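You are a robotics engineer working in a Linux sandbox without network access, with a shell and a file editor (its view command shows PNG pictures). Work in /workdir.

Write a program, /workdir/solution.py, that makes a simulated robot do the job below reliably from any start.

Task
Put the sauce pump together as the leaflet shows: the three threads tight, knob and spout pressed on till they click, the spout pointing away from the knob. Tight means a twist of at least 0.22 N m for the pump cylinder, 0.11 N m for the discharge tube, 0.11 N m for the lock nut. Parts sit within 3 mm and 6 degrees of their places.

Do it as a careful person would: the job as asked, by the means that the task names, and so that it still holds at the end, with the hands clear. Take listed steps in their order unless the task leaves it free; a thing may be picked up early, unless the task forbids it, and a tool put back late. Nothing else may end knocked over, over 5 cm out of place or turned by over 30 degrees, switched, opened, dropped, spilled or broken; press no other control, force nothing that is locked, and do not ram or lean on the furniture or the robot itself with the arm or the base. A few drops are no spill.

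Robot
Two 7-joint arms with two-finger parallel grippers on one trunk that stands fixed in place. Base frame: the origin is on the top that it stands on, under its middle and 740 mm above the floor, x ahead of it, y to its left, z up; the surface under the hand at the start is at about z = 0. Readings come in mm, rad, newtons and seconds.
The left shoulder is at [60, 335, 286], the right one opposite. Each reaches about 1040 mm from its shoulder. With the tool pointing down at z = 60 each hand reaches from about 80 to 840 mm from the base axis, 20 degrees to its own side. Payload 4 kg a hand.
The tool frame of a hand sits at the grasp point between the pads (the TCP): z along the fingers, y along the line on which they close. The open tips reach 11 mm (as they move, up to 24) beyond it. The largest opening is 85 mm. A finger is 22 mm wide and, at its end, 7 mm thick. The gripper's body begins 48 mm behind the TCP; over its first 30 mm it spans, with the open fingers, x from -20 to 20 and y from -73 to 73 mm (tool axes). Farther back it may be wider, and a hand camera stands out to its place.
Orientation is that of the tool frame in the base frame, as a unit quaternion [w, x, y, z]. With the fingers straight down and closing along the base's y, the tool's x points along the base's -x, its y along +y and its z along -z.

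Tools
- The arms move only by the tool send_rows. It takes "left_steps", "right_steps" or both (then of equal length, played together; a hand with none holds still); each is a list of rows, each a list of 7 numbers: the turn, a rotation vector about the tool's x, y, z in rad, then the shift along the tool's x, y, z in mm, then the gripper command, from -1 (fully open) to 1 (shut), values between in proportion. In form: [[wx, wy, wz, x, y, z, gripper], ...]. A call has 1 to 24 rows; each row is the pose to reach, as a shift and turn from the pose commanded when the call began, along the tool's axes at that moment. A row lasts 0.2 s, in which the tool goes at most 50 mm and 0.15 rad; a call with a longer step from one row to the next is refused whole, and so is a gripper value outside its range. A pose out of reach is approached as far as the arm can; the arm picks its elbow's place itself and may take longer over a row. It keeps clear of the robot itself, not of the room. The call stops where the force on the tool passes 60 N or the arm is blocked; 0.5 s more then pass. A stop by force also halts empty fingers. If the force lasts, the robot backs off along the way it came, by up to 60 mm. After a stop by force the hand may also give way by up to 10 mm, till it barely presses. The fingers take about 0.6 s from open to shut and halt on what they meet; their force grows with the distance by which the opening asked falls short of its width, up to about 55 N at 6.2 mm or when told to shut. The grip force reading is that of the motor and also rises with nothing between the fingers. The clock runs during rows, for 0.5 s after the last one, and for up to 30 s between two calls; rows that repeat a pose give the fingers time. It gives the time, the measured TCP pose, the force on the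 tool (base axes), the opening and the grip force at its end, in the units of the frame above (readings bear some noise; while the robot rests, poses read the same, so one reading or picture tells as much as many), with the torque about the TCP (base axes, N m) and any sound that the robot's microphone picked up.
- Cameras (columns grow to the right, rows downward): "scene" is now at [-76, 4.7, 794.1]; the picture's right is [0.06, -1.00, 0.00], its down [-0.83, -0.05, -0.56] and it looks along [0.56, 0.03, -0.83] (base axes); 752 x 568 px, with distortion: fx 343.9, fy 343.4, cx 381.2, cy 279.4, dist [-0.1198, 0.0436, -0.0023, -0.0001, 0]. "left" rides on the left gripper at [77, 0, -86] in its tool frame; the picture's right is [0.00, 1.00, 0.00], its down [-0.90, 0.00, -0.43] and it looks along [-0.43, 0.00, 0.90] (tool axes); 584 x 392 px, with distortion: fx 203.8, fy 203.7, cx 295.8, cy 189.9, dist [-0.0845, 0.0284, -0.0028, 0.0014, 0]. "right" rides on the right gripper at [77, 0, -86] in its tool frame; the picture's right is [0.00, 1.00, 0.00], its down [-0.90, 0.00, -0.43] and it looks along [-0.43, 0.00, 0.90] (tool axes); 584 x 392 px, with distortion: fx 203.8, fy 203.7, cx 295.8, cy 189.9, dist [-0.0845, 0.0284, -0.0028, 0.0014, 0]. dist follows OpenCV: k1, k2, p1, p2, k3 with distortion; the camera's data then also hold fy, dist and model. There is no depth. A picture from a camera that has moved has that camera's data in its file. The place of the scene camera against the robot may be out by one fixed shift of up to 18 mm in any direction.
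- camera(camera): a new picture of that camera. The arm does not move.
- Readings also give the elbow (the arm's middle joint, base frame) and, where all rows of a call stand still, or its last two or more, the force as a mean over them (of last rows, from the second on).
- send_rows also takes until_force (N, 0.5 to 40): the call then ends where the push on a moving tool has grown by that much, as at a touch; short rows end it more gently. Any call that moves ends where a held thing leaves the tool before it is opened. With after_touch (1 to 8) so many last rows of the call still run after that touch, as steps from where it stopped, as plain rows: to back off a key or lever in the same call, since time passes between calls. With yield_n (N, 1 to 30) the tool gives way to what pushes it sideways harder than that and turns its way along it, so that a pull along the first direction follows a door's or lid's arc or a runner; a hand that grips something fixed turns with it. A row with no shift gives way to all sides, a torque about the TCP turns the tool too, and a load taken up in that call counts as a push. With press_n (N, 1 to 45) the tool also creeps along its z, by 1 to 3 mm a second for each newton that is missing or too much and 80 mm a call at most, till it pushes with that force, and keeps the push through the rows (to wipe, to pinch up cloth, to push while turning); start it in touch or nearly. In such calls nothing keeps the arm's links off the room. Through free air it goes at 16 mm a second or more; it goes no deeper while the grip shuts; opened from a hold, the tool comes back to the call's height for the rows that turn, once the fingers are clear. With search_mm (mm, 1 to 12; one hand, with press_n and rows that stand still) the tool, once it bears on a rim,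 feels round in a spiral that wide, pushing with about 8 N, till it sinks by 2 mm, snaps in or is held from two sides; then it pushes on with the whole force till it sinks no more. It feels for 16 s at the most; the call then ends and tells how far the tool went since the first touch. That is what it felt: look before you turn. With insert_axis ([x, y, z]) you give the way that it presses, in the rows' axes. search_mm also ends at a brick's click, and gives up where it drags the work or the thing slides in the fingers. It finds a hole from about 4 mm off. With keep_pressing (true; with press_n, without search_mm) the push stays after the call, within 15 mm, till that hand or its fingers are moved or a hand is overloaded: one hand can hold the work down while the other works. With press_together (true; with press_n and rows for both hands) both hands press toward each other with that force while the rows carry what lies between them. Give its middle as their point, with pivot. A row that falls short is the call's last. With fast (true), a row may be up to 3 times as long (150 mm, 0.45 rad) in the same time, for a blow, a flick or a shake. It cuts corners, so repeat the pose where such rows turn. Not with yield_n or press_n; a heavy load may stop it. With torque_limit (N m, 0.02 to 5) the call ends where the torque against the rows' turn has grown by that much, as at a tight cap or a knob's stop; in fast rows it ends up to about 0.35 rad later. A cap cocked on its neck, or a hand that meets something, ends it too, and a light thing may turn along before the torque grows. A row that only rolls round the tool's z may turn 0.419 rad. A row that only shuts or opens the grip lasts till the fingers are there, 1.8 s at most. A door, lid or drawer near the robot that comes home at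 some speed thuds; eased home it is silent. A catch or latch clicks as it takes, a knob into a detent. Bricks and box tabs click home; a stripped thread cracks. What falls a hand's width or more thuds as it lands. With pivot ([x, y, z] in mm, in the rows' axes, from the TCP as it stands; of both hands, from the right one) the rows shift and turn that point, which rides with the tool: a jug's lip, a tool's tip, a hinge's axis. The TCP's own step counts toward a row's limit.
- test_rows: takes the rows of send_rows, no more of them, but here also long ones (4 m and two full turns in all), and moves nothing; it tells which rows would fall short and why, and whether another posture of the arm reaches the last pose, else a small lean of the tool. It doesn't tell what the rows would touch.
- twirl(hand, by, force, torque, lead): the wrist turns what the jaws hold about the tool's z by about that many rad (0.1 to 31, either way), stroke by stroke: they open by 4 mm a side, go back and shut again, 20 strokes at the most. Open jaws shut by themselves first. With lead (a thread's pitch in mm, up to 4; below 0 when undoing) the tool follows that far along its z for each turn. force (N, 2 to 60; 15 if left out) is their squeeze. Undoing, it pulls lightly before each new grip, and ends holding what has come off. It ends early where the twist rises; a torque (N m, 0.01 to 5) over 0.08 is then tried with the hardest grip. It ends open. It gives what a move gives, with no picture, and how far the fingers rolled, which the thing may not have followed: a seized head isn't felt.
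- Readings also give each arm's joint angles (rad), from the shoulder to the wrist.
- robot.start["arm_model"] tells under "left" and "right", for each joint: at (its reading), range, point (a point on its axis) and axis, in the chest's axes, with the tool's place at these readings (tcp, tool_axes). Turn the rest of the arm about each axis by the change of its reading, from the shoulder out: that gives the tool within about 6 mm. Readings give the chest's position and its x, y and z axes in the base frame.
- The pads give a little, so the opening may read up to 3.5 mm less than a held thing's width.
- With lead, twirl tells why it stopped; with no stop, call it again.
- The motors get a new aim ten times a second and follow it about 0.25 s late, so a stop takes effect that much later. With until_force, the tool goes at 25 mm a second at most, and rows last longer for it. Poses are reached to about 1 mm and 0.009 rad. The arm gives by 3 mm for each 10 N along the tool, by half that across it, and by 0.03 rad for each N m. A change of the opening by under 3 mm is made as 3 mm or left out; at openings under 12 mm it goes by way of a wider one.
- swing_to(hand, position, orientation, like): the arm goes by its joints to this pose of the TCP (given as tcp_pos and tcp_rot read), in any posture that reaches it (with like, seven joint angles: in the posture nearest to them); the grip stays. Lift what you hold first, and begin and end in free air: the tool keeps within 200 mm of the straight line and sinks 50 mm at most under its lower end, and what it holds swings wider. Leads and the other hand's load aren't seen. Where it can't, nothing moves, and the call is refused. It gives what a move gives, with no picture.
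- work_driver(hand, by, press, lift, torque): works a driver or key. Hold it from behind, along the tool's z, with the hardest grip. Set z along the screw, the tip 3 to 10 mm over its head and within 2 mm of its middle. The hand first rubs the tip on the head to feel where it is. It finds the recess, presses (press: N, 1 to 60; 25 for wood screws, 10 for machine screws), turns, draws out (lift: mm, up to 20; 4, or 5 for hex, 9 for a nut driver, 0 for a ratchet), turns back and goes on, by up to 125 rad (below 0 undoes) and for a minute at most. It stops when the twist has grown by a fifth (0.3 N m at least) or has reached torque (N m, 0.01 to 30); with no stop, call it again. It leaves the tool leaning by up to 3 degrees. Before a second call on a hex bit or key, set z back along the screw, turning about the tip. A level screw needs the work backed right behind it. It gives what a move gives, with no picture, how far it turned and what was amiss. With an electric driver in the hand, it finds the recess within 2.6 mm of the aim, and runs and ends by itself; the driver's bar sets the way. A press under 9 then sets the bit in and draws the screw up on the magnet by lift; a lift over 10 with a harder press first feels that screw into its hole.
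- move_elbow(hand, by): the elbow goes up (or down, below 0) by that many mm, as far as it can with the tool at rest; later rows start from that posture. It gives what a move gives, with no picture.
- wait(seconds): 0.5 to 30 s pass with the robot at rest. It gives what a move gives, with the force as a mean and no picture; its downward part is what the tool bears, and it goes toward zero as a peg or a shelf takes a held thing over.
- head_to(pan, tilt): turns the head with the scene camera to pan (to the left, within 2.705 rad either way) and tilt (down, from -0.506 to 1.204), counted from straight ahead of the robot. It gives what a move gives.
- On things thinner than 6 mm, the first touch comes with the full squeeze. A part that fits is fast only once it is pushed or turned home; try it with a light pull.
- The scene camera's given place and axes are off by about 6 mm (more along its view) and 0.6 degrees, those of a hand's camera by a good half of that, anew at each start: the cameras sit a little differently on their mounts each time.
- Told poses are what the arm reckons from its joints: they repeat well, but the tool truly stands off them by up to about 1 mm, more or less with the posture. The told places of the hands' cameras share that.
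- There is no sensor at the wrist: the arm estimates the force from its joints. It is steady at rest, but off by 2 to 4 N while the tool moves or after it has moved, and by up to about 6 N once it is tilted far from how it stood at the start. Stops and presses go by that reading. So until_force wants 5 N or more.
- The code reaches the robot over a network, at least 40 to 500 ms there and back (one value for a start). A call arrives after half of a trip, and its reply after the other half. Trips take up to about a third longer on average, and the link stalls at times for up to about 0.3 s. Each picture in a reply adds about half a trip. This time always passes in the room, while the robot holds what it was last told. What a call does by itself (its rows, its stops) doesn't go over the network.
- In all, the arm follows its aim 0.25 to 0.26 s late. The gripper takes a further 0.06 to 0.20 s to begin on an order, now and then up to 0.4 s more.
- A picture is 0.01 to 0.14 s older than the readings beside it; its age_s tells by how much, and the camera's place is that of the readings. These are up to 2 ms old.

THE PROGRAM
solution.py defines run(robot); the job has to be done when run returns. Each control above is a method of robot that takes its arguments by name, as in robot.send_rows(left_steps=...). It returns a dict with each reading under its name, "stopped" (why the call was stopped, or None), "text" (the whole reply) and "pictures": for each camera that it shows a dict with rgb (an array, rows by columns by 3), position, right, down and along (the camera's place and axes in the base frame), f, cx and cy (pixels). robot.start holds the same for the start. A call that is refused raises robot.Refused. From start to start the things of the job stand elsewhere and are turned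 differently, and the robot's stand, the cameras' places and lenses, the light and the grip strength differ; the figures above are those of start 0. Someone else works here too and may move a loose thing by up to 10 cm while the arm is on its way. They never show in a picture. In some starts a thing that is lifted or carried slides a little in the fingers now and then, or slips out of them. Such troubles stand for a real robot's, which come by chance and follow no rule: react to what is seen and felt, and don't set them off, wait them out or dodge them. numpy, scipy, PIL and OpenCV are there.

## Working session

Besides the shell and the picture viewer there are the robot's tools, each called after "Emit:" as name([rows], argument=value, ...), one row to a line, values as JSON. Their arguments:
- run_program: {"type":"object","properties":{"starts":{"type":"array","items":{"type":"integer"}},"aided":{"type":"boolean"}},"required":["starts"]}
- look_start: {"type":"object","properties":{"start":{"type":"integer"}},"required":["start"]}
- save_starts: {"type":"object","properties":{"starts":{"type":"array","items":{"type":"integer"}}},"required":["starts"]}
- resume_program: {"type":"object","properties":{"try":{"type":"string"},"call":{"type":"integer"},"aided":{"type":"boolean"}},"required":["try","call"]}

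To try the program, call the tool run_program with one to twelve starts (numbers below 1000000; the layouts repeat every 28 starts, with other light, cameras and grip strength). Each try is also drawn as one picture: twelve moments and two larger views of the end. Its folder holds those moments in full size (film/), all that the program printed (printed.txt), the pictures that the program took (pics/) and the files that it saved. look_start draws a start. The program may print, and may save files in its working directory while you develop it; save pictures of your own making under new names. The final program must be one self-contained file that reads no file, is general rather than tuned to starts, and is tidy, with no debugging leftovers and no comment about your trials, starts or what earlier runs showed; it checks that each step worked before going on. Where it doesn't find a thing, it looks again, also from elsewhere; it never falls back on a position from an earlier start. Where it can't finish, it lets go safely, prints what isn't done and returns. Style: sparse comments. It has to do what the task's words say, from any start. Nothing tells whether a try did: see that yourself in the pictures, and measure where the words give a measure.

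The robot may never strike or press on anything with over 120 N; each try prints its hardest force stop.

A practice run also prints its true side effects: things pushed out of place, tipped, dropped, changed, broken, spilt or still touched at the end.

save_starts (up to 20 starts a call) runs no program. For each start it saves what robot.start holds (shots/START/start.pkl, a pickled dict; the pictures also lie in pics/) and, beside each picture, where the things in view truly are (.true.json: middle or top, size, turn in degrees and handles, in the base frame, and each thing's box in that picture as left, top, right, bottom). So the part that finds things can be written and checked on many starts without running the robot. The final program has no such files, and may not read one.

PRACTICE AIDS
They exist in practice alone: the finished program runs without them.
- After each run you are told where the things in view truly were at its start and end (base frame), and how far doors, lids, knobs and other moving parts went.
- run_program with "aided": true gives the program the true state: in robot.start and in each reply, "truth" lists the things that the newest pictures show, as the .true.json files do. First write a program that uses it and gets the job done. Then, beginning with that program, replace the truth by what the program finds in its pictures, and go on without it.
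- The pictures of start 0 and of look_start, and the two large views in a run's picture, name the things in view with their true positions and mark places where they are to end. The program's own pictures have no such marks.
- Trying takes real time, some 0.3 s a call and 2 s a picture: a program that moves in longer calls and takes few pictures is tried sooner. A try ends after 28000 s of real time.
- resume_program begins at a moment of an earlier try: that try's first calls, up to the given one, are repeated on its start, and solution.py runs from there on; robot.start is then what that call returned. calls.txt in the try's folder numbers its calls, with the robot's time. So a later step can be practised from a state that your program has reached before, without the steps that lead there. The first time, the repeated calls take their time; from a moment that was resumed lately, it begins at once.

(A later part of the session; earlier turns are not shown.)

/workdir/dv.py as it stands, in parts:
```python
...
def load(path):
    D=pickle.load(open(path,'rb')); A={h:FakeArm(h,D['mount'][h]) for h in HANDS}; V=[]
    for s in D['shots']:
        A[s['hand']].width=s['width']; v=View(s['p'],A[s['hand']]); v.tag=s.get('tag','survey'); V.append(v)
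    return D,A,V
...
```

```bash
cd /workdir && cat src/e_shapes.py src/f_vision.py src/h_search.py
```

```text
class Shape:
    """A rigid thing in its own frame.

    creases: point, tangent, the normals of the two faces, 1 if convex, weight.
    limbs: points on an axis (centre, axis, radius, slope) whose outline depends on the view.
    """

    def __init__(self, creases=(), limbs=(), solids=()):
        self.creases, self.limbs = np.reshape(creases, (-1, 14)), np.reshape(limbs, (-1, 8))
        self.solids = list(solids)

    def __add__(self, other):
        return Shape(np.vstack([self.creases, other.creases]), np.vstack([self.limbs, other.limbs]),
                     self.solids + other.solids)

    def moved(self, T):
        creases, limbs = self.creases.copy(), self.limbs.copy()
        creases[:, :3], limbs[:, :3] = apply(T, creases[:, :3]), apply(T, limbs[:, :3])
        creases[:, 3:12] = (creases[:, 3:12].reshape(-1, 3) @ T[:3, :3].T).reshape(-1, 9)
        limbs[:, 3:6] = limbs[:, 3:6] @ T[:3, :3].T
        return Shape(creases, limbs, [s.moved(T) for s in self.solids])

    def edges(self, eye):
        """Points, tangents and weights of the edges seen from the eye."""
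        c = self.creases
        sight = unit(eye - c[:, :3])
        facing = np.stack([(sight * c[:, 6:9]).sum(1), (sight * c[:, 9:12]).sum(1)])
        seen = np.where(c[:, 12] > 0, facing.max(0) > 0.12, facing.min(0) > 0.2)
        weight = c[:, 13] * np.where(facing.min(0) > 0.1, 0.5, 1.0)
        centre, axis, radius, slope = self.limbs[:, :3], self.limbs[:, 3:6], self.limbs[:, 6], self.limbs[:, 7]
        ahead = ((eye - centre) * axis).sum(1)
        across = eye - centre - ahead[:, None] * axis
        cosine = (radius + slope * ahead) / (np.linalg.norm(across, axis=1) + 1e-9)
        keep = np.abs(cosine) < 0.93
        points, tangents, weights = [c[seen, :3]], [c[seen, 3:6]], [weight[seen]]
        for side in (-1, 1):
            out = unit(across) * cosine[:, None] + side * np.cross(axis, unit(across)) * np.sqrt(
                np.clip(1 - cosine**2, 0, 1))[:, None]
            points.append((centre + out * radius[:, None])[keep])
            tangents.append(unit(axis + out * slope[:, None])[keep])
            weights.append(np.linalg.norm(np.cross(unit(eye - centre), axis), axis=1)[keep])
        points, tangents, weights = np.vstack(points), np.vstack(tangents), np.concatenate(weights)
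        free = np.ones(len(points), bool)
        for solid in self.solids:
            free &= ~solid.hides(points, eye, -0.5)
        return points[free], tangents[free], weights[free]


def lathe(*profile, spacing=2.5):
    """A turned part from its outline (radius, height): bottom bore, up the outside, top bore."""
    p = np.array(profile, float)
    ways = unit(np.diff(p, axis=0))
    creases, limbs, solids = [], [], []
    for k, (r, z) in enumerate(p):
        before, after = ways[max(k - 1, 0)], ways[min(k, len(ways) - 1)]
        plain = before @ after > 0.99
        convex = plain or before[0] * after[1] - before[1] * after[0] > 0
        for a in np.linspace(0, 2 * np.pi, max(16, int(2 * np.pi * r / spacing)), endpoint=False) if r else ():
            out = heading(a)
            creases.append([*(r * out + z * UP), *np.cross(UP, out), *(before[1] * out - before[0] * UP),
                            *(after[1] * out - after[0] * UP), convex, 2.0 if plain else 1.0 if convex else 0.6])
    for (r0, z0), (r1, z1) in zip(p, p[1:]):
        if z1 > z0:
            count = int(np.hypot(z1 - z0, r1 - r0) / spacing)
            for s in (np.arange(count) + 0.5) / max(count, 1):
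                limbs.append([0, 0, z0 + s * (z1 - z0), *UP, r0 + s * (r1 - r0), (r1 - r0) / (z1 - z0)])
            cuts = np.linspace((r0, z0), (r1, z1), 2 + int(abs(r1 - r0) / 3))
            solids += [Solid(pose((0, 0, (a[1] + b[1]) / 2)), (min(a[0], b[0]), (b[1] - a[1]) / 2))
                       for a, b in zip(cuts, cuts[1:])]
    return Shape(creases, limbs, solids)


def block(centre, half, spacing=4.0):
    """A box with its upper and upright edges."""
    half, basis, creases = np.array(half, float), np.eye(3), []
    for k in range(3):
        i, j = (k + 1) % 3, (k + 2) % 3
        for si, sj in ((1, 1), (1, -1), (-1, 1), (-1, -1)):
            n1, n2 = si * basis[i], sj * basis[j]
            count = int(2 * half[k] / spacing)
            for s in (np.arange(count) + 0.5) / max(count, 1) * 2 - 1:
                creases.append([*(centre + half * (n1 + n2 + s * basis[k])), *basis[k], *n1, *n2, 1,
                                0.4 if min(n1[2], n2[2]) < 0 else 1.0])
    return Shape(creases, (), [Solid(pose(centre), half)])


def hole(centre, radius, facing=1):
    ring = lathe((radius + 1, 0), (radius, 0)) if facing > 0 else lathe((radius, 0), (radius + 1, 0))
    return Shape(ring.creases[np.abs(np.hypot(*ring.creases[:, :2].T) - radius) < 0.1]).moved(pose(centre))


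def ball(radius):
    k = np.arange(18)
    z = (k + 0.5) / 18
    axes = np.column_stack([np.sqrt(1 - z**2) * np.cos(2.4 * k), np.sqrt(1 - z**2) * np.sin(2.4 * k), z])
    return Shape((), [[0, 0, radius, *a, radius, 0] for a in axes], [Solid(pose(UP * radius), (0.7 * radius,) * 2)])


def pipe(corners, radius, spacing=2.5):
    corners, limbs, solids = np.array(corners, float), [], []
    for a, b in zip(corners, corners[1:]):
        count = max(1, int(norm(b - a) / spacing))
        limbs += [[*(a + (b - a) * (k + 0.5) / count), *unit(b - a), radius, 0] for k in range(count)]
        solids.append(Solid(pose((a + b) / 2, axes_from(b - a)), (radius, norm(b - a) / 2)))
    end = hole((0, 0, 0), radius).moved(pose(corners[-1], axes_from(corners[-1] - corners[-2])))
    end.creases[:, 9:12], end.creases[:, 13] = unit(end.creases[:, :3] - corners[-1]), 1.0
    return Shape((), limbs, solids) + end
COLOURS = ("red", "blue", "white", "black", "steel", "brass", "wire")


def ramp(x, low, high):
    return np.clip((x - low) / (high - low), 0, 1)


class View:
    """A picture with its camera; a hand's picture also knows where that hand stood."""

    def __init__(self, picture, arm=None):
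        self.rgb, self.arm = np.ascontiguousarray(picture["rgb"], np.uint8), arm
        self.told = told_place(picture)
        self.focal = np.array([picture["f"], picture.get("fy", picture["f"])])
        self.centre = np.array([picture["cx"], picture["cy"]])
        self.dist = np.array(picture.get("dist", np.zeros(5)), float)
        self.error = np.eye(4)
        self.blinds = []
        if arm:
            self.tool, self.hand = self.told @ inverse(arm.mount), hand_solids(arm.width)
            self.blinds = [s.moved(self.tool) for s in self.hand + (arm.part.solids(arm.held) if arm.part else [])]

    @property
    def place(self):
        return self.error @ self.told @ (self.arm.correction if self.arm else np.eye(4))

    @property
    def eye(self):
        return self.place[:3, 3]

    def in_hand(self):
        """The same view in the frame of its tool."""
        view = copy.copy(self)
        view.told, view.error, view.blinds = self.arm.mount, np.eye(4), self.hand
        return view

    def project(self, points):
        T = self.place
        p = (points - T[:3, 3]) @ T[:3, :3]
        depth = np.maximum(p[..., 2], 1e-3)
        x, y = np.clip(p[..., 0] / depth, -4, 4), np.clip(p[..., 1] / depth, -4, 4)
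        k1, k2, p1, p2, k3 = self.dist
        r = x * x + y * y
        s = 1 + r * (k1 + r * (k2 + r * k3))
        return np.stack([x * s + 2 * p1 * x * y + p2 * (r + 2 * x * x),
                         y * s + p1 * (r + 2 * y * y) + 2 * p2 * x * y], -1) * self.focal + self.centre

    def sees(self, points, solids=(), border=4):
        uv, eye = self.project(points), self.eye
        seen = (uv > border).all(axis=1) & (uv < np.array(self.rgb.shape[1::-1]) - 1 - border).all(axis=1)
        if seen.any():
            middle = points[seen].mean(axis=0)
            spread = np.linalg.norm(points[seen] - middle, axis=1).max() + 2
            for grow, group in ((0.8, self.blinds), (-0.3, solids)):
                for solid in group:
                    share = np.clip((solid.T[:3, 3] - middle) @ (eye - middle) / norm(eye - middle) ** 2, 0, 1)
                    if norm(middle + share * (eye - middle) - solid.T[:3, 3]) < spread + norm(solid.half):
                        seen &= ~solid.hides(points, eye, grow)
        return seen

    @cached_property
    def tones(self):
        """Logarithmic colours, with the colour differences stressed."""
        rgb = cv2.GaussianBlur(self.rgb.astype(np.float32), (0, 0), 0.5)
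        level = np.percentile(self.rgb[::4, ::4, 1], 70)
        mix = np.array([[0.33, 0.34, 0.33], [0.7, -0.7, 0], [0.3, 0.3, -0.6]], np.float32)
        return np.log(rgb + np.float32(0.5 * level + 5)) @ mix.T

    @cached_property
    def grain(self):
        """How finely patterned the picture is round each pixel."""
        grey = self.tones[..., 0]
        fine = np.abs(grey - cv2.medianBlur(grey, 5))
        return (cv2.GaussianBlur(np.minimum(fine, 0.08), (0, 0), 2.0) * 10)[..., None]

    @cached_property
    def colours(self):
        """How well each pixel suits each of the COLOURS, 0 to 255."""
        r, g, b = np.moveaxis(self.rgb.astype(np.float32) + 6, 2, 0)
        small = cv2.resize(self.rgb, None, fx=0.25, fy=0.25, interpolation=cv2.INTER_AREA)
        around = cv2.resize(cv2.medianBlur(small, 25), r.shape[::-1]).astype(np.float32) + 6
        level = np.maximum(around.max(axis=2), 0.8 * np.percentile(small.max(axis=2), 70))
        top = np.maximum(np.maximum(r, g), b)
        pale = ramp(np.minimum(np.minimum(r, g), b) / top, 0.45, 0.65)
        return np.dstack([np.uint8(255 * suits) for suits in (
            ramp(r / g, 1.7, 2.2) * ramp(b / g, 0.5, 0.75),
            ramp(b / r, 1.35, 1.8),
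            pale * ramp(b / around[..., 2], 1.02, 1.25) * ramp(top / level, 0.7, 0.95),
            ramp(top / level, 0.85, 0.55) * ramp(b / top, 0.35, 0.6) * ramp(r / top, 0.45, 0.6),
            pale,
            np.maximum(ramp(b / r, 0.72, 0.55) * ramp(g / r, 0.45, 0.6), 0.8 * ramp(top, 225, 250)),
            ramp(self.grain[..., 0], 0.1, 0.3) * ramp(cv2.blur(b, (5, 5)) / cv2.blur(top, (5, 5)), 0.3, 0.5))])


def sample(image, uv):
    flat = uv.reshape(-1, uv.shape[-2], 2).astype(np.float32)
    values = cv2.remap(image, flat, None, cv2.INTER_LINEAR, borderMode=cv2.BORDER_REPLICATE)
    return values.reshape(uv.shape[:-1] + image.shape[2:])


class Evidence:
    """The picture edges near a shape's outline in one view."""

    def __init__(self, shape, T, view, reach, solids=(), layer="tones"):
        points, tangents, weights = shape.edges(apply(inverse(T), view.eye))
        points, tangents = apply(T, points), tangents @ T[:3, :3].T
        seen = view.sees(points, solids) if len(points) else np.zeros(0, bool)
        self.points, tangents, self.weights = points[seen], tangents[seen], weights[seen]
        self.share = seen.mean() if len(points) else 0.0
        if not seen.any():
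            return
        uv = self.uv = view.project(self.points)
        slopes = (view.project(self.points[:, None] + 0.1 * np.eye(3)) - uv[:, None]) / 0.1
        along = unit((tangents[:, :, None] * slopes).sum(1))
        across = along[:, ::-1] * (1, -1)
        self.pull = (slopes * across[:, None]).sum(2)
        reach = min(24.0, 2.0 + reach * np.median(np.linalg.norm(self.pull, axis=1)))
        ticks = np.arange(-int(reach * 2) - 2, int(reach * 2) + 3) / 2
        grid = uv[:, None, None] + np.array([-1.2, 0, 1.2])[:, None, None] * along[:, None, None]
        tones = sample(getattr(view, layer), grid + ticks[:, None] * across[:, None, None]).mean(axis=1)
        steep = np.linalg.norm(tones[:, 2:] - tones[:, :-2], axis=2)
        left, mid, right = steep[:, :-2], steep[:, 1:-1], steep[:, 2:]
        peaks = np.where((mid > left) & (mid >= right), mid, 0)
        offsets = ticks[2:-2] + 0.25 * (left - right) / np.minimum(left - 2 * mid + right, -1e-6)
        best = np.argsort(-peaks, axis=1)[:, :6]
        peaks, self.offsets = np.take_along_axis(peaks, best, 1), np.take_along_axis(offsets, best, 1)
        self.strengths = peaks**2 / (peaks**2 + 0.035**2) * (0.7 + 0.3 * peaks / (peaks + 0.15))

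    def rates(self, pivot):
        """Pixels that each point moves per mm and per rad of a motion about the pivot."""
        return np.hstack([self.pull, np.cross(self.points - pivot, self.pull)])


def motion(step, pivot):
    R = rot(step[3:])
    return pose(pivot + step[:3] - R @ pivot, R)


def agreement(found, moves, width):
    offsets, strengths, _ = found
    return strengths * np.exp(-0.5 * ((offsets - moves[..., None]) / width) ** 2)


def pooled(evidence):
    return [np.concatenate([getattr(e, key) for e in evidence]) for key in ("offsets", "strengths", "weights")]


def snap(found, J, x, pulled, widths):
    """Robust least squares: the x, in units of its prior spread, that lays the outline on the edges."""
    offsets, _, weights = found
    for width in widths:
        match = agreement(found, J @ x, width)
        total = match.sum(axis=1)
        target = (match * offsets).sum(axis=1) / (total + 1e-9)
        w = 0.3 * weights * match.max(axis=1) / (total + 0.25) / max(width, 0.6) ** 2
        information = J.T @ (J * w[:, None]) + np.eye(len(x))
        x = np.linalg.solve(information, J.T @ (w * target) - pulled)
    return x


def scan(found, J, pulled, tries):
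    """A random search for the best x, narrowing round the best ones so far."""
    offsets, strengths, weights = found
    keep = np.random.default_rng(0).permutation(len(J))[:260]
    ticks = np.arange(-26, 26.1, 0.5, dtype=np.float32)
    table = agreement((offsets[keep, None], strengths[keep, None], None), ticks, 1.0).max(axis=2)
    table = (table * weights[keep, None] / weights[keep].sum()).astype(np.float32)
    rng, best = np.random.default_rng(1), np.zeros((1, J.shape[1]))
    for spread in (0.8, 0.35, 0.15):
        x = np.vstack([best, best[rng.integers(len(best), size=tries)] + spread * rng.normal(size=(tries, J.shape[1]))])
        index = np.clip((x @ J[keep].T) * 2 + 52.5, 0, 104).astype(int)
        value = table[np.arange(len(keep)), index].sum(axis=1) - 0.006 * ((x + pulled) ** 2).sum(axis=1)
        best = x[np.argsort(-value)[:8]]
    return best[0]


def freedom(shift, turn=0.0, axes=None):
    """Columns of the motions that a fit may make, each as large as its expected error."""
    axes = np.eye(3) if axes is None else axes
    columns = np.zeros((6, 6))
    columns[:3, :3], columns[3:, 3:] = axes * shift, axes * turn
    return columns[:, np.abs(columns).sum(axis=0) > 0]


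def fit(shape, T, views, free, solids=(), pivot=None, layer="tones", tries=500):
    """Moves a shape from T till its outline lies on the edges in the views. Gives the pose and its support, 0 to 1."""
    points = np.vstack([shape.creases[:, :3], shape.limbs[:, :3]])
    pivot = apply(T, (points.min(axis=0) + points.max(axis=0)) / 2 if pivot is None else pivot)
    size = np.linalg.norm(apply(T, points) - pivot, axis=1).max()
    reach = 1.6 * np.abs(free[:3]).max() + size * np.abs(free[3:]).max()
    total, placed, support = np.zeros(free.shape[1]), T, 0.0
    for stage, widths in enumerate(((1.2, 0.9, 0.7), (1.0, 0.8, 0.6, 0.6), (0.6, 0.5, 0.5))):
        evidence = [Evidence(shape, placed, v, (reach, min(reach, 2.0), 0.5)[stage], solids, layer) for v in views]
        evidence = [e for e in evidence if len(e.points) > 7]
        if not evidence:
            return T, 0.0
        found = pooled(evidence)
        J = np.vstack([e.rates(pivot + (free @ total)[:3]) for e in evidence]) @ free
        x = scan(found, J, total, tries) if stage == 0 and tries else np.zeros(len(total))
        x = snap(found, J, x, total, widths)
        total += x
        placed = motion(free @ total, pivot) @ T
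        support = agreement(found, J @ x, 0.7).max(axis=1) @ found[2] / (found[2].sum() + 5)
    return placed, float(support)


def adjust(shape, T, views, doubt, solids=()):
    """Finds the board's pose and the errors of the cameras' mounts. doubt: how far the views may disagree."""
    arms = list({v.arm.name: v.arm for v in views}.values())
    board, mount, wobble = freedom((12, 12, 0.4), (0, 0, 0.02)), freedom(3.0, 0.007), freedom(0.35, 0.0012)
    starts = [a.correction for a in arms]
    total = np.zeros(4 + 6 * len(arms) + 6 * len(views))
    origin, placed = T[:3, 3], T
    for stage, (reach, widths) in enumerate(((0.3, (12, 6, 3, 2, 1.5)), (1.5, (1, 0.8, 0.6)), (0.5, (0.6, 0.5, 0.5)))):
        evidence, rows = [], []
        for k, view in enumerate(views):
            alone = placed if stage else fit(shape, T, [view], freedom((doubt, doubt, doubt / 3), doubt / 1000), solids)[0]
            e = Evidence(shape, alone, view, reach, solids)
            if len(e.points) > 7:
                e.offsets += (e.pull * (e.points - apply(placed @ inverse(alone), e.points))).sum(axis=1, keepdims=True)
                J, a, b = np.zeros((len(e.points), len(total))), 4 + 6 * arms.index(view.arm), 4 + 6 * (len(arms) + k)
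                own = -e.rates(view.eye)
                J[:, :4], J[:, b:b + 6] = e.rates(origin) @ board, own @ wobble
                J[:, a:a + 6] = own @ np.kron(np.eye(2), view.place[:3, :3]) @ mount
                evidence.append(e)
                rows.append(J)
        found, J = pooled(evidence), np.vstack(rows)
        x = snap(found, J, np.zeros(len(total)), total, widths)
        total += x
        placed = motion(board @ total[:4], origin) @ T
        steps = total[4:].reshape(-1, 6)
        for arm, start, step in zip(arms, starts, steps):
            arm.correction = start @ motion(mount @ step, np.zeros(3))
        for view, step in zip(views, steps[len(arms):]):
            view.error = motion(wobble @ step, view.told[:3, 3])
    return placed, float(agreement(found, J @ x, 0.7).max(axis=1) @ found[2] / found[2].sum())
def open_pixels(view, solids):
    """1 where the picture shows the table or what lies on it, 0 where one of the solids is in the way."""
    rows, columns = view.rgb.shape[:2]
    uv = np.stack(np.meshgrid(np.arange(1, columns, 3.0), np.arange(1, rows, 3.0)), 2)
    rays = cv2.undistortPoints(((uv - view.centre) / view.focal).reshape(-1, 1, 2), np.eye(3), view.dist)[:, 0]
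    rays, eye = np.column_stack([rays, np.ones(len(rays))]) @ view.place[:3, :3].T, view.eye
    ground = eye + rays * (eye[2] / np.maximum(-rays[:, 2:], 0.2))
    free = rays[:, 2] < -0.2
    for solid in solids:
        free[free] = ~solid.hides(ground[free], eye, 2.5)
    return cv2.resize(free.reshape(uv.shape[:2]).astype(np.float32), (columns, rows))


def resting(part, axes, place):
    """The part's pose with its middle over the place and its lowest point at the place's height."""
    lowest = (part.skin @ axes.T)[:, 2].min() if not isinstance(part, Ball) else (axes @ part.middle)[2] - part.size
    return pose(place - (axes @ part.middle) * (1, 1, 0) - lowest * UP, axes)


class Search:
    """Edges and colours of several views, gathered on level planes, in which outlines are tried everywhere."""

    CELL, STEP, LEVELS, BINS, RIM = 2.0, 6.0, 11, 8, 46

    def __init__(self, views, board, known, low, high):
        self.board = board
        self.grid = np.stack(np.meshgrid(*[np.arange(a, b, self.CELL) for a, b in zip(low, high)], [0.0]), -1)[:, :, 0]
        rows, columns = self.grid.shape[:2]
        rims = [bar((*(BOARD_MIDDLE + BOARD_HALF * a), 8), (*(BOARD_MIDDLE + BOARD_HALF * b), 8), 0.5, 4).moved(board)
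                for a, b in (((1, 1), (1, -1)), ((1, -1), (-1, -1)), ((-1, -1), (-1, 1)), ((-1, 1), (1, 1)))]
        layers = [(v, open_pixels(v, v.blinds + known), open_pixels(v, rims)) for v in views]
        self.edges = np.zeros((self.LEVELS, self.BINS, rows + 2 * self.RIM, columns + 2 * self.RIM), np.int8)
        self.colours = np.zeros((self.LEVELS, len(COLOURS)) + self.edges.shape[2:], np.int8)
        inner = np.s_[self.RIM:-self.RIM, self.RIM:-self.RIM]
        for level in range(self.LEVELS):
            points = apply(board, self.grid + UP * level * self.STEP).astype(np.float32)
            total = sum(self.contribution(points, *layer) for layer in layers)
            mean = total[..., 1:3] / (total[..., :1] + 0.02)
            for k in range(self.BINS):
                angle = 2 * np.pi * k / self.BINS
                along = cv2.GaussianBlur(mean[..., 0] * np.cos(angle) + mean[..., 1] * np.sin(angle), (0, 0), 0.6)
                self.edges[level, k][inner] = 100 * np.clip(along, -0.15, 0.6)
            self.colours[level][(slice(None), *inner)] = np.moveaxis(total[..., 4:] / (total[..., 3:4] + 0.02), 2, 0) / 2.55

    def contribution(self, points, view, free, off_rims):
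        coarse = points[::4, ::4]
        way = view.eye - coarse
        far = np.linalg.norm(way, axis=2)
        wide = np.stack(np.meshgrid(np.arange(points.shape[1]) / 4, np.arange(points.shape[0]) / 4), 2).astype(np.float32)
        spread = cv2.remap(np.dstack([view.project(coarse), (way[..., 2] / far) ** 4 * (250 / far) ** 2]).astype(np.float32),
                           wide, None, cv2.INTER_LINEAR, borderMode=cv2.BORDER_REPLICATE)
        uv = np.ascontiguousarray(spread[..., :2])
        weight = cv2.erode(cv2.remap(free, uv, None, cv2.INTER_LINEAR), np.ones((3, 3))) * spread[..., 2]
        tones = sample(view.tones, uv)
        gx, gy = (cv2.Sobel(tones, cv2.CV_32F, *d, scale=0.125) for d in ((1, 0), (0, 1)))
        scale = 1 / ((gx * gx + gy * gy).sum(2) + 0.035**2)
        ones, trust = np.ones_like(weight), sample(off_rims, uv)
        found = [trust, (gy * gy - gx * gx).sum(2) * scale * trust, -2 * (gx * gy).sum(2) * scale * trust]
        return np.dstack(found + [ones, cv2.remap(view.colours, uv, None, cv2.INTER_NEAREST)]) * weight[..., None]

    def mean(self, maps, points, kinds):
        rows, columns = self.grid.shape[:2]
        total = np.zeros((rows, columns), np.int16)
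        cells = np.round(points / (self.CELL, self.CELL, self.STEP)).astype(int) + (self.RIM, self.RIM, 0)
        for (x, y, level), kind in zip(cells, kinds):
            total += maps[min(level, self.LEVELS - 1), kind, y:y + rows, x:x + columns]
        return total * np.float32(0.01 / len(points))

    def proposals(self, part, count):
        """The likeliest few poses of the part for each way that it can rest."""
        outside = (np.abs(self.grid[..., :2] - BOARD_MIDDLE) - BOARD_HALF).max(axis=2)
        surfaces = [(BOARD_TOP, outside < 0.5 * part.size), (0.0, outside > -0.5 * part.size)]
        inner, found = part.core, []
        for rest in part.rests():
            base = resting(part, rest, np.zeros(3))
            shape = part.shape.moved(base)
            points, tangents, _ = shape.edges(UP * 3000)
            if (points[:, 2] < 54).sum() < 12:
                points, tangents = shape.creases[:, :3], shape.creases[:, 3:6]
            keep = thinned(np.flatnonzero(points[:, 2] < 54), 70)
            points, slopes = points[keep], np.arctan2(tangents[keep, 1], tangents[keep, 0])
            inside = apply(base, inner)
            inside = inside[inside[:, 2] < 54]
            turns = 1 if part.round and abs(rest[2, 2]) > 0.99 else int(1.3 * part.size) + 4
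            best, poses, which = np.zeros(outside.shape, np.float32), [], np.zeros(outside.shape, np.int16)
            for yaw in np.linspace(0, 2 * np.pi, turns, endpoint=False):
                bins = np.round((slopes + yaw) * self.BINS / np.pi).astype(int) % self.BINS
                for height, allowed in surfaces:
                    T = pose(UP * height, rot(UP * yaw))
                    tint = self.mean(self.colours, apply(T, inside), [COLOURS.index(part.colour)] * len(inside))
                    outline = self.mean(self.edges, apply(T, points), bins)
                    score = (0.3 * tint**2 if part.colour == "wire" else (outline + 0.03) * (0.1 + tint)) * allowed
                    which[score > best] = len(poses)
                    best = np.maximum(best, score)
                    poses.append(T @ base)
            peaks = np.argwhere((best == cv2.dilate(best, np.ones((7, 7)))) & (best > 0.02))
            peaks = sorted(map(tuple, peaks), key=lambda at: -best[at])[:count]
            found += [(best[at], self.board @ pose(self.grid[at]) @ poses[which[at]]) for at in peaks]
        top = max((score for score, _ in found), default=0)
        return [T for score, T in found if score > 0.3 * top]


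def tint(part, T, views, solids):
    """How far the pictures show the part's colour where it would be."""
    points, seen = apply(T, part.core), []
    for view in views:
        uv = view.project(points[view.sees(points, solids)]).round().astype(int)
        seen += list(view.colours[uv[:, 1], uv[:, 0], COLOURS.index(part.colour)])
    return float(np.sum(seen)) / 255 / (len(seen) + 1)


def hover(part, T, board):
    """How far the part's lowest point is over the board or the table."""
    points = apply(inverse(board) @ T, part.skin if not isinstance(part, Ball) else [part.middle])
    ground = BOARD_TOP * (np.abs(points[:, :2] - BOARD_MIDDLE) < BOARD_HALF - 2).all(axis=1)
    return (points[:, 2] - ground).min() - part.size * isinstance(part, Ball)


def settle_on(part, T, views, solids, spread, board):
    """Fits a resting part near T to the views. Gives its pose and its likeness, about 1 for the real thing."""
    points, chosen = apply(T, part.core), []
    for view in sorted(views, key=lambda v: norm(v.eye - points.mean(axis=0))):
        if len(chosen) < 4 and view.sees(points, solids, 10).mean() > 0.35:
            chosen.append(view)
    if isinstance(part, Ball):
        turns = np.zeros((6, 0))
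    elif part.round:
        flat = abs(T[2, 2]) > 0.99 and part.height > 0.8 * part.size
        turn = spread * (0.012 if flat else min(0.06, 2.0 / part.size))
        turns = freedom(0, (turn, turn, 0), T[:3, :3])
    else:
        turns = freedom(0, spread * 0.035)
    T, support = fit(part.shape, T, chosen, np.hstack([freedom((spread, spread, min(spread, 3.0))), turns]), solids, layer=part.layer)
    space = hover(part, T, board)
    if chosen and 0.8 < abs(space) and space < 4:
        sight = unit(sum(unit(view.eye - apply(T, part.middle)) for view in chosen))
        down = fit(part.shape, shifted(T, -space * sight / max(sight[2], 0.5)), chosen,
                   np.hstack([freedom((1.5, 1.5, 0.2)), 0.3 * turns]), solids, layer=part.layer, tries=200)
        T, support = down if space < -1.5 or down[1] > 0.88 * support else (T, support)
    mirrors = part.colour == "steel" and part.round and abs(T[2, 2]) > 0.98
    return T, support * (0.25 + 0.75 * max(tint(part, T, chosen, solids), 0.65 * mirrors)) / part.usual


def polish(part, found, views, solids, tries, board):
    """Tries the fit again from turned poses, for a part that leans on something."""
    rng = np.random.default_rng(2)
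    for _ in range(tries):
        T = found[0]
        start = motion(np.r_[0, 0, 0, rng.normal(size=3) * min(0.4, 9 / part.size)], apply(T, part.middle)) @ T
        found = max(found, settle_on(part, start, views, solids, 3.5, board), key=lambda f: f[1])
    return found


def find_board(view):
    """The board's rough pose, from its colour; it may be the wrong way round."""
    grid = np.stack(np.meshgrid(np.arange(0, 1100, 3.0), np.arange(-600, 600, 3.0), [BOARD_TOP]), -1)[:, :, 0]
    hue, depth, light = np.moveaxis(cv2.cvtColor(sample(view.rgb, view.project(grid)), cv2.COLOR_RGB2HSV), 2, 0)
    mask = cv2.morphologyEx(np.uint8((hue > 15) & (hue < 38) & (depth > 120) & (light > 40)), cv2.MORPH_OPEN, np.ones((3, 3)))
    count, labels, stats, _ = cv2.connectedComponentsWithStats(mask)
    if count < 2:
        return None
    centre, size, angle = cv2.minAreaRect(grid[labels == 1 + np.argmax(stats[1:, 4])][:, :2].astype(np.float32))
    if np.abs(np.sort(size)[::-1] - 2 * BOARD_HALF).max() > 45:
        return None
    return pose((*centre, 0), rot(UP * np.radians((angle + 90 * (size[0] < size[1])) % 180))) @ pose((*-BOARD_MIDDLE, 0))


def find_leaflet(view, board, views):
    """The leaflet's pose behind the board, roughly from the scene's view and then from the others."""
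    poses = np.array([board @ pose((u, v, 0), rot(UP * yaw)) for u in range(-200, 201, 12) for v in range(220, 340, 8)
                      for yaw in np.arange(-0.4, 0.41, 0.04)], np.float32)
    points, tangents, _ = LEAFLET.edges(apply(inverse(board @ pose((0, 270, 0))), view.eye))
    keep = thinned(np.arange(len(points)), 70)
    tones, scores = cv2.GaussianBlur(view.tones[..., 0], (0, 0), 1.5), []
    for batch in np.array_split(poses, 20):
        uv, ahead = (view.project(p @ batch[:, :3, :3].transpose(0, 2, 1) + batch[:, None, :3, 3])
                     for p in (points[keep], points[keep] + tangents[keep]))
        across = 2.5 * unit(ahead - uv)[..., ::-1] * (1, -1)
        scores.append(np.minimum(np.abs(sample(tones, uv + across) - sample(tones, uv - across)), 0.15).mean(axis=1))
    rough = poses[np.argsort(-np.concatenate(scores))[:24:4]].astype(float)
    return max((fit(LEAFLET, T, views, freedom((18, 14, 0), (0, 0, 0.03))) for T in rough), key=lambda f: f[1])
```

```bash
cd /workdir; ls runs | tail -5; ls v | head -30
```

```text
032_start8
033_start8
034_start8
035_start8
036_start8
 nut.pkl
 nut.png
a.png
b.png
bush.pkl
bush.png
c.png
cal0.pkl
cal1.pkl
cal10.pkl
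cal14.pkl
cal16.pkl
cal27.pkl
cal5.pkl
cal8.pkl
cal9.pkl
knob.pkl
knob.png
l005.png
l007.png
l009.png
l014.png
m0.png
m1.png
m2.png
nder.pkl
nder.png
nger.pkl
nger.png
o1.txt
```

```bash
cd /workdir && python3 - <<'E'
import json
d=json.load(open('shots/0/pics/000_scene.true.json')) if __import__('os').path.exists('shots/0/pics/000_scene.true.json') else None
import glob
print(glob.glob('shots/0/**',recursive=True)[:10])
if d:
    for t in (d if isinstance(d,list) else d.get('things',d)): print(t)
E
```

```text
['shots/0/', 'shots/0/start.pkl', 'shots/0/pics', 'shots/0/pics/000_scene.png', 'shots/0/pics/000_left.json', 'shots/0/pics/000_left.png', 'shots/0/pics/000_scene.json', 'shots/0/pics/000_scene.true.json', 'shots/0/pics/000_right.true.json', 'shots/0/pics/000_right.png']
{'name': 'large valve ball', 'centre': [496.0, 169.0, 20.0], 'size': [16.0, 16.0, 16.0], 'yaw': 116.0, 'tilt': 0, 'foot_top_z': [12.0, 28.0], 'box': [329, 254, 335, 260]}
{'name': 'small valve ball', 'centre': [296.0, -35.0, 7.0], 'size': [13.0, 13.0, 13.0], 'yaw': -10.0, 'tilt': 115, 'foot_top_z': [-4.0, 17.0]}
{'name': 'cylinder seal', 'centre': [651.0, -28.0, 23.0], 'size': [45.0, 45.0, 5.0], 'yaw': 135.0, 'tilt': 0, 'foot_top_z': [20.0, 25.0], 'box': [396, 212, 411, 224]}
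{'name': 'plunger', 'centre': [651.0, -170.0, 96.0], 'size': [32.0, 32.0, 169.0], 'yaw': -152.0, 'tilt': 0, 'foot_top_z': [12.0, 181.0], 'box': [445, 184, 460, 225]}
{'name': 'bridge plate', 'centre': [435.0, 230.0, 24.0], 'size': [120.0, 56.0, 5.0], 'yaw': 135.0, 'tilt': 0, 'foot_top_z': [21.0, 26.0], 'box': [282, 255, 330, 293]}
{'name': 'guide bush', 'centre': [648.0, 74.0, 20.0], 'size': [28.0, 27.0, 15.0], 'yaw': 135.0, 'tilt': 0, 'foot_top_z': [12.0, 27.0], 'box': [365, 213, 375, 222]}
{'name': 'gauging collar', 'centre': [752.0, -108.0, 22.0], 'size': [23.0, 22.0, 10.0], 'yaw': 135.0, 'tilt': 0, 'foot_top_z': [17.0, 27.0], 'box': [426, 192, 433, 199]}
{'name': 'gauging collar', 'centre': [706.0, -154.0, 22.0], 'size': [23.0, 22.0, 10.0], 'yaw': 135.0, 'tilt': 0, 'foot_top_z': [17.0, 27.0], 'box': [441, 203, 449, 210]}
{'name': 'return spring', 'centre': [538.0, -167.0, 37.0], 'size': [18.0, 18.0, 50.0], 'yaw': 110.0, 'tilt': 0, 'foot_top_z': [12.0, 62.0], 'box': [449, 238, 458, 253]}
{'name': 'spring washer', 'centre': [516.0, 106.0, 24.0], 'size': [24.0, 23.0, 5.0], 'yaw': 135.0, 'tilt': 0, 'foot_top_z': [21.0, 26.0], 'box': [351, 247, 360, 255]}
{'name': 'pump cylinder', 'centre': [588.0, -62.0, 33.0], 'size': [41.0, 41.0, 85.0], 'yaw': -71.0, 'tilt': 90, 'foot_top_z': [4.0, 61.0], 'box': [404, 217, 427, 247]}
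{'name': 'discharge tube', 'centre': [624.0, -96.0, 25.0], 'size': [30.0, 30.0, 135.0], 'yaw': -75.0, 'tilt': 92, 'foot_top_z': [1.0, 49.0], 'box': [420, 208, 437, 244]}
{'name': 'lock nut', 'centre': [332.0, 60.0, 18.0], 'size': [28.0, 27.0, 12.0], 'yaw': -134.0, 'tilt': 0, 'foot_top_z': [12.0, 24.0], 'box': [361, 305, 372, 317]}
{'name': 'pump knob', 'centre': [347.0, 165.0, 28.0], 'size': [38.0, 38.0, 31.0], 'yaw': -57.0, 'tilt': 0, 'foot_top_z': [12.0, 43.0], 'box': [318, 294, 333, 309]}
{'name': 'pump spout', 'centre': [243.0, 91.0, 20.0], 'size': [78.0, 22.0, 50.0], 'yaw': 24.0, 'tilt': 107, 'foot_top_z': [-12.0, 52.0], 'box': [343, 327, 362, 362]}
{'name': 'sauce pump leaflet', 'centre': [354.0, -260.0, 133.0], 'size': [420.0, 193.0, 265.0], 'yaw': 131.0, 'tilt': 0, 'foot_top_z': [0.0, 265.0], 'box': [405, 215, 606, 392]}
```

```bash
cd /workdir && ls -lt v | head -60; ls v | grep -i leaf
```

```text
total 34980
-rw-r--r-- 1 agent agent  425593 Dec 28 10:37 a.png
-rw-r--r-- 1 agent agent    1202 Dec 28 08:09 o1.txt
-rw-r--r-- 1 agent agent  395319 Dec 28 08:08 s14.png
-rw-r--r-- 1 agent agent  399065 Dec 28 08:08 s5.png
-rw-r--r-- 1 agent agent  420441 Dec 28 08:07 s10.png
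-rw-r--r-- 1 agent agent  375774 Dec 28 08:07 s1.png
-rw-r--r-- 1 agent agent  371433 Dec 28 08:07 s9.png
-rw-r--r-- 1 agent agent  402101 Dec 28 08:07 s0.png
-rw-r--r-- 1 agent agent    1663 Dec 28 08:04 bush.pkl
-rw-r--r-- 1 agent agent 1580434 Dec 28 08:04 bush.png
-rw-r--r-- 1 agent agent    1329 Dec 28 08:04 nger.pkl
-rw-r--r-- 1 agent agent 2248767 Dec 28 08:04 nger.png
-rw-r--r-- 1 agent agent     372 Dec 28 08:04 o2.txt
-rw-r--r-- 1 agent agent    1581 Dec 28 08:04 tube.pkl
-rw-r--r-- 1 agent agent 2416635 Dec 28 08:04 tube.png
-rw-r--r-- 1 agent agent    1547 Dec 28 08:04 knob.pkl
-rw-r--r-- 1 agent agent 1611569 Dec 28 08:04 knob.png
-rw-r--r-- 1 agent agent    1479 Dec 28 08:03  nut.pkl
-rw-r--r-- 1 agent agent 1588403 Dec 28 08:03  nut.png
-rw-r--r-- 1 agent agent    1594 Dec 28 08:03 pout.pkl
-rw-r--r-- 1 agent agent 1987427 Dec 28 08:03 pout.png
-rw-r--r-- 1 agent agent    1547 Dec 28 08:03 nder.pkl
-rw-r--r-- 1 agent agent 2283503 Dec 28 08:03 nder.png
-rw-r--r-- 1 agent agent    5423 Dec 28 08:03 cal27.pkl
-rw-r--r-- 1 agent agent    3823 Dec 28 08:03 cal16.pkl
-rw-r--r-- 1 agent agent    5423 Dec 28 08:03 cal14.pkl
-rw-r--r-- 1 agent agent    5263 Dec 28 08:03 cal10.pkl
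-rw-r--r-- 1 agent agent    5583 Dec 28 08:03 cal9.pkl
-rw-r--r-- 1 agent agent    4943 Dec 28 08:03 cal8.pkl
-rw-r--r-- 1 agent agent    5263 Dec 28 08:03 cal5.pkl
-rw-r--r-- 1 agent agent    4943 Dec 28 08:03 cal1.pkl
-rw-r--r-- 1 agent agent    4943 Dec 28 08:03 cal0.pkl
-rw-r--r-- 1 agent agent    1177 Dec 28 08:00 scen.pkl
-rw-r--r-- 1 agent agent 1543613 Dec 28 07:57 c.png
-rw-r--r-- 1 agent agent 1530802 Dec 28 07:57 b.png
-rw-r--r-- 1 agent agent 1915796 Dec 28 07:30 l014.png
-rw-r--r-- 1 agent agent 1937376 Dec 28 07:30 l009.png
-rw-r--r-- 1 agent agent 1934860 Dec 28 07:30 l007.png
-rw-r--r-- 1 agent agent 1907675 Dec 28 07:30 l005.png
-rw-r--r-- 1 agent agent 1235532 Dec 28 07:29 m2.png
-rw-r--r-- 1 agent agent 3584417 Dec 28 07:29 m1.png
-rw-r--r-- 1 agent agent 3572657 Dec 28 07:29 m0.png
```

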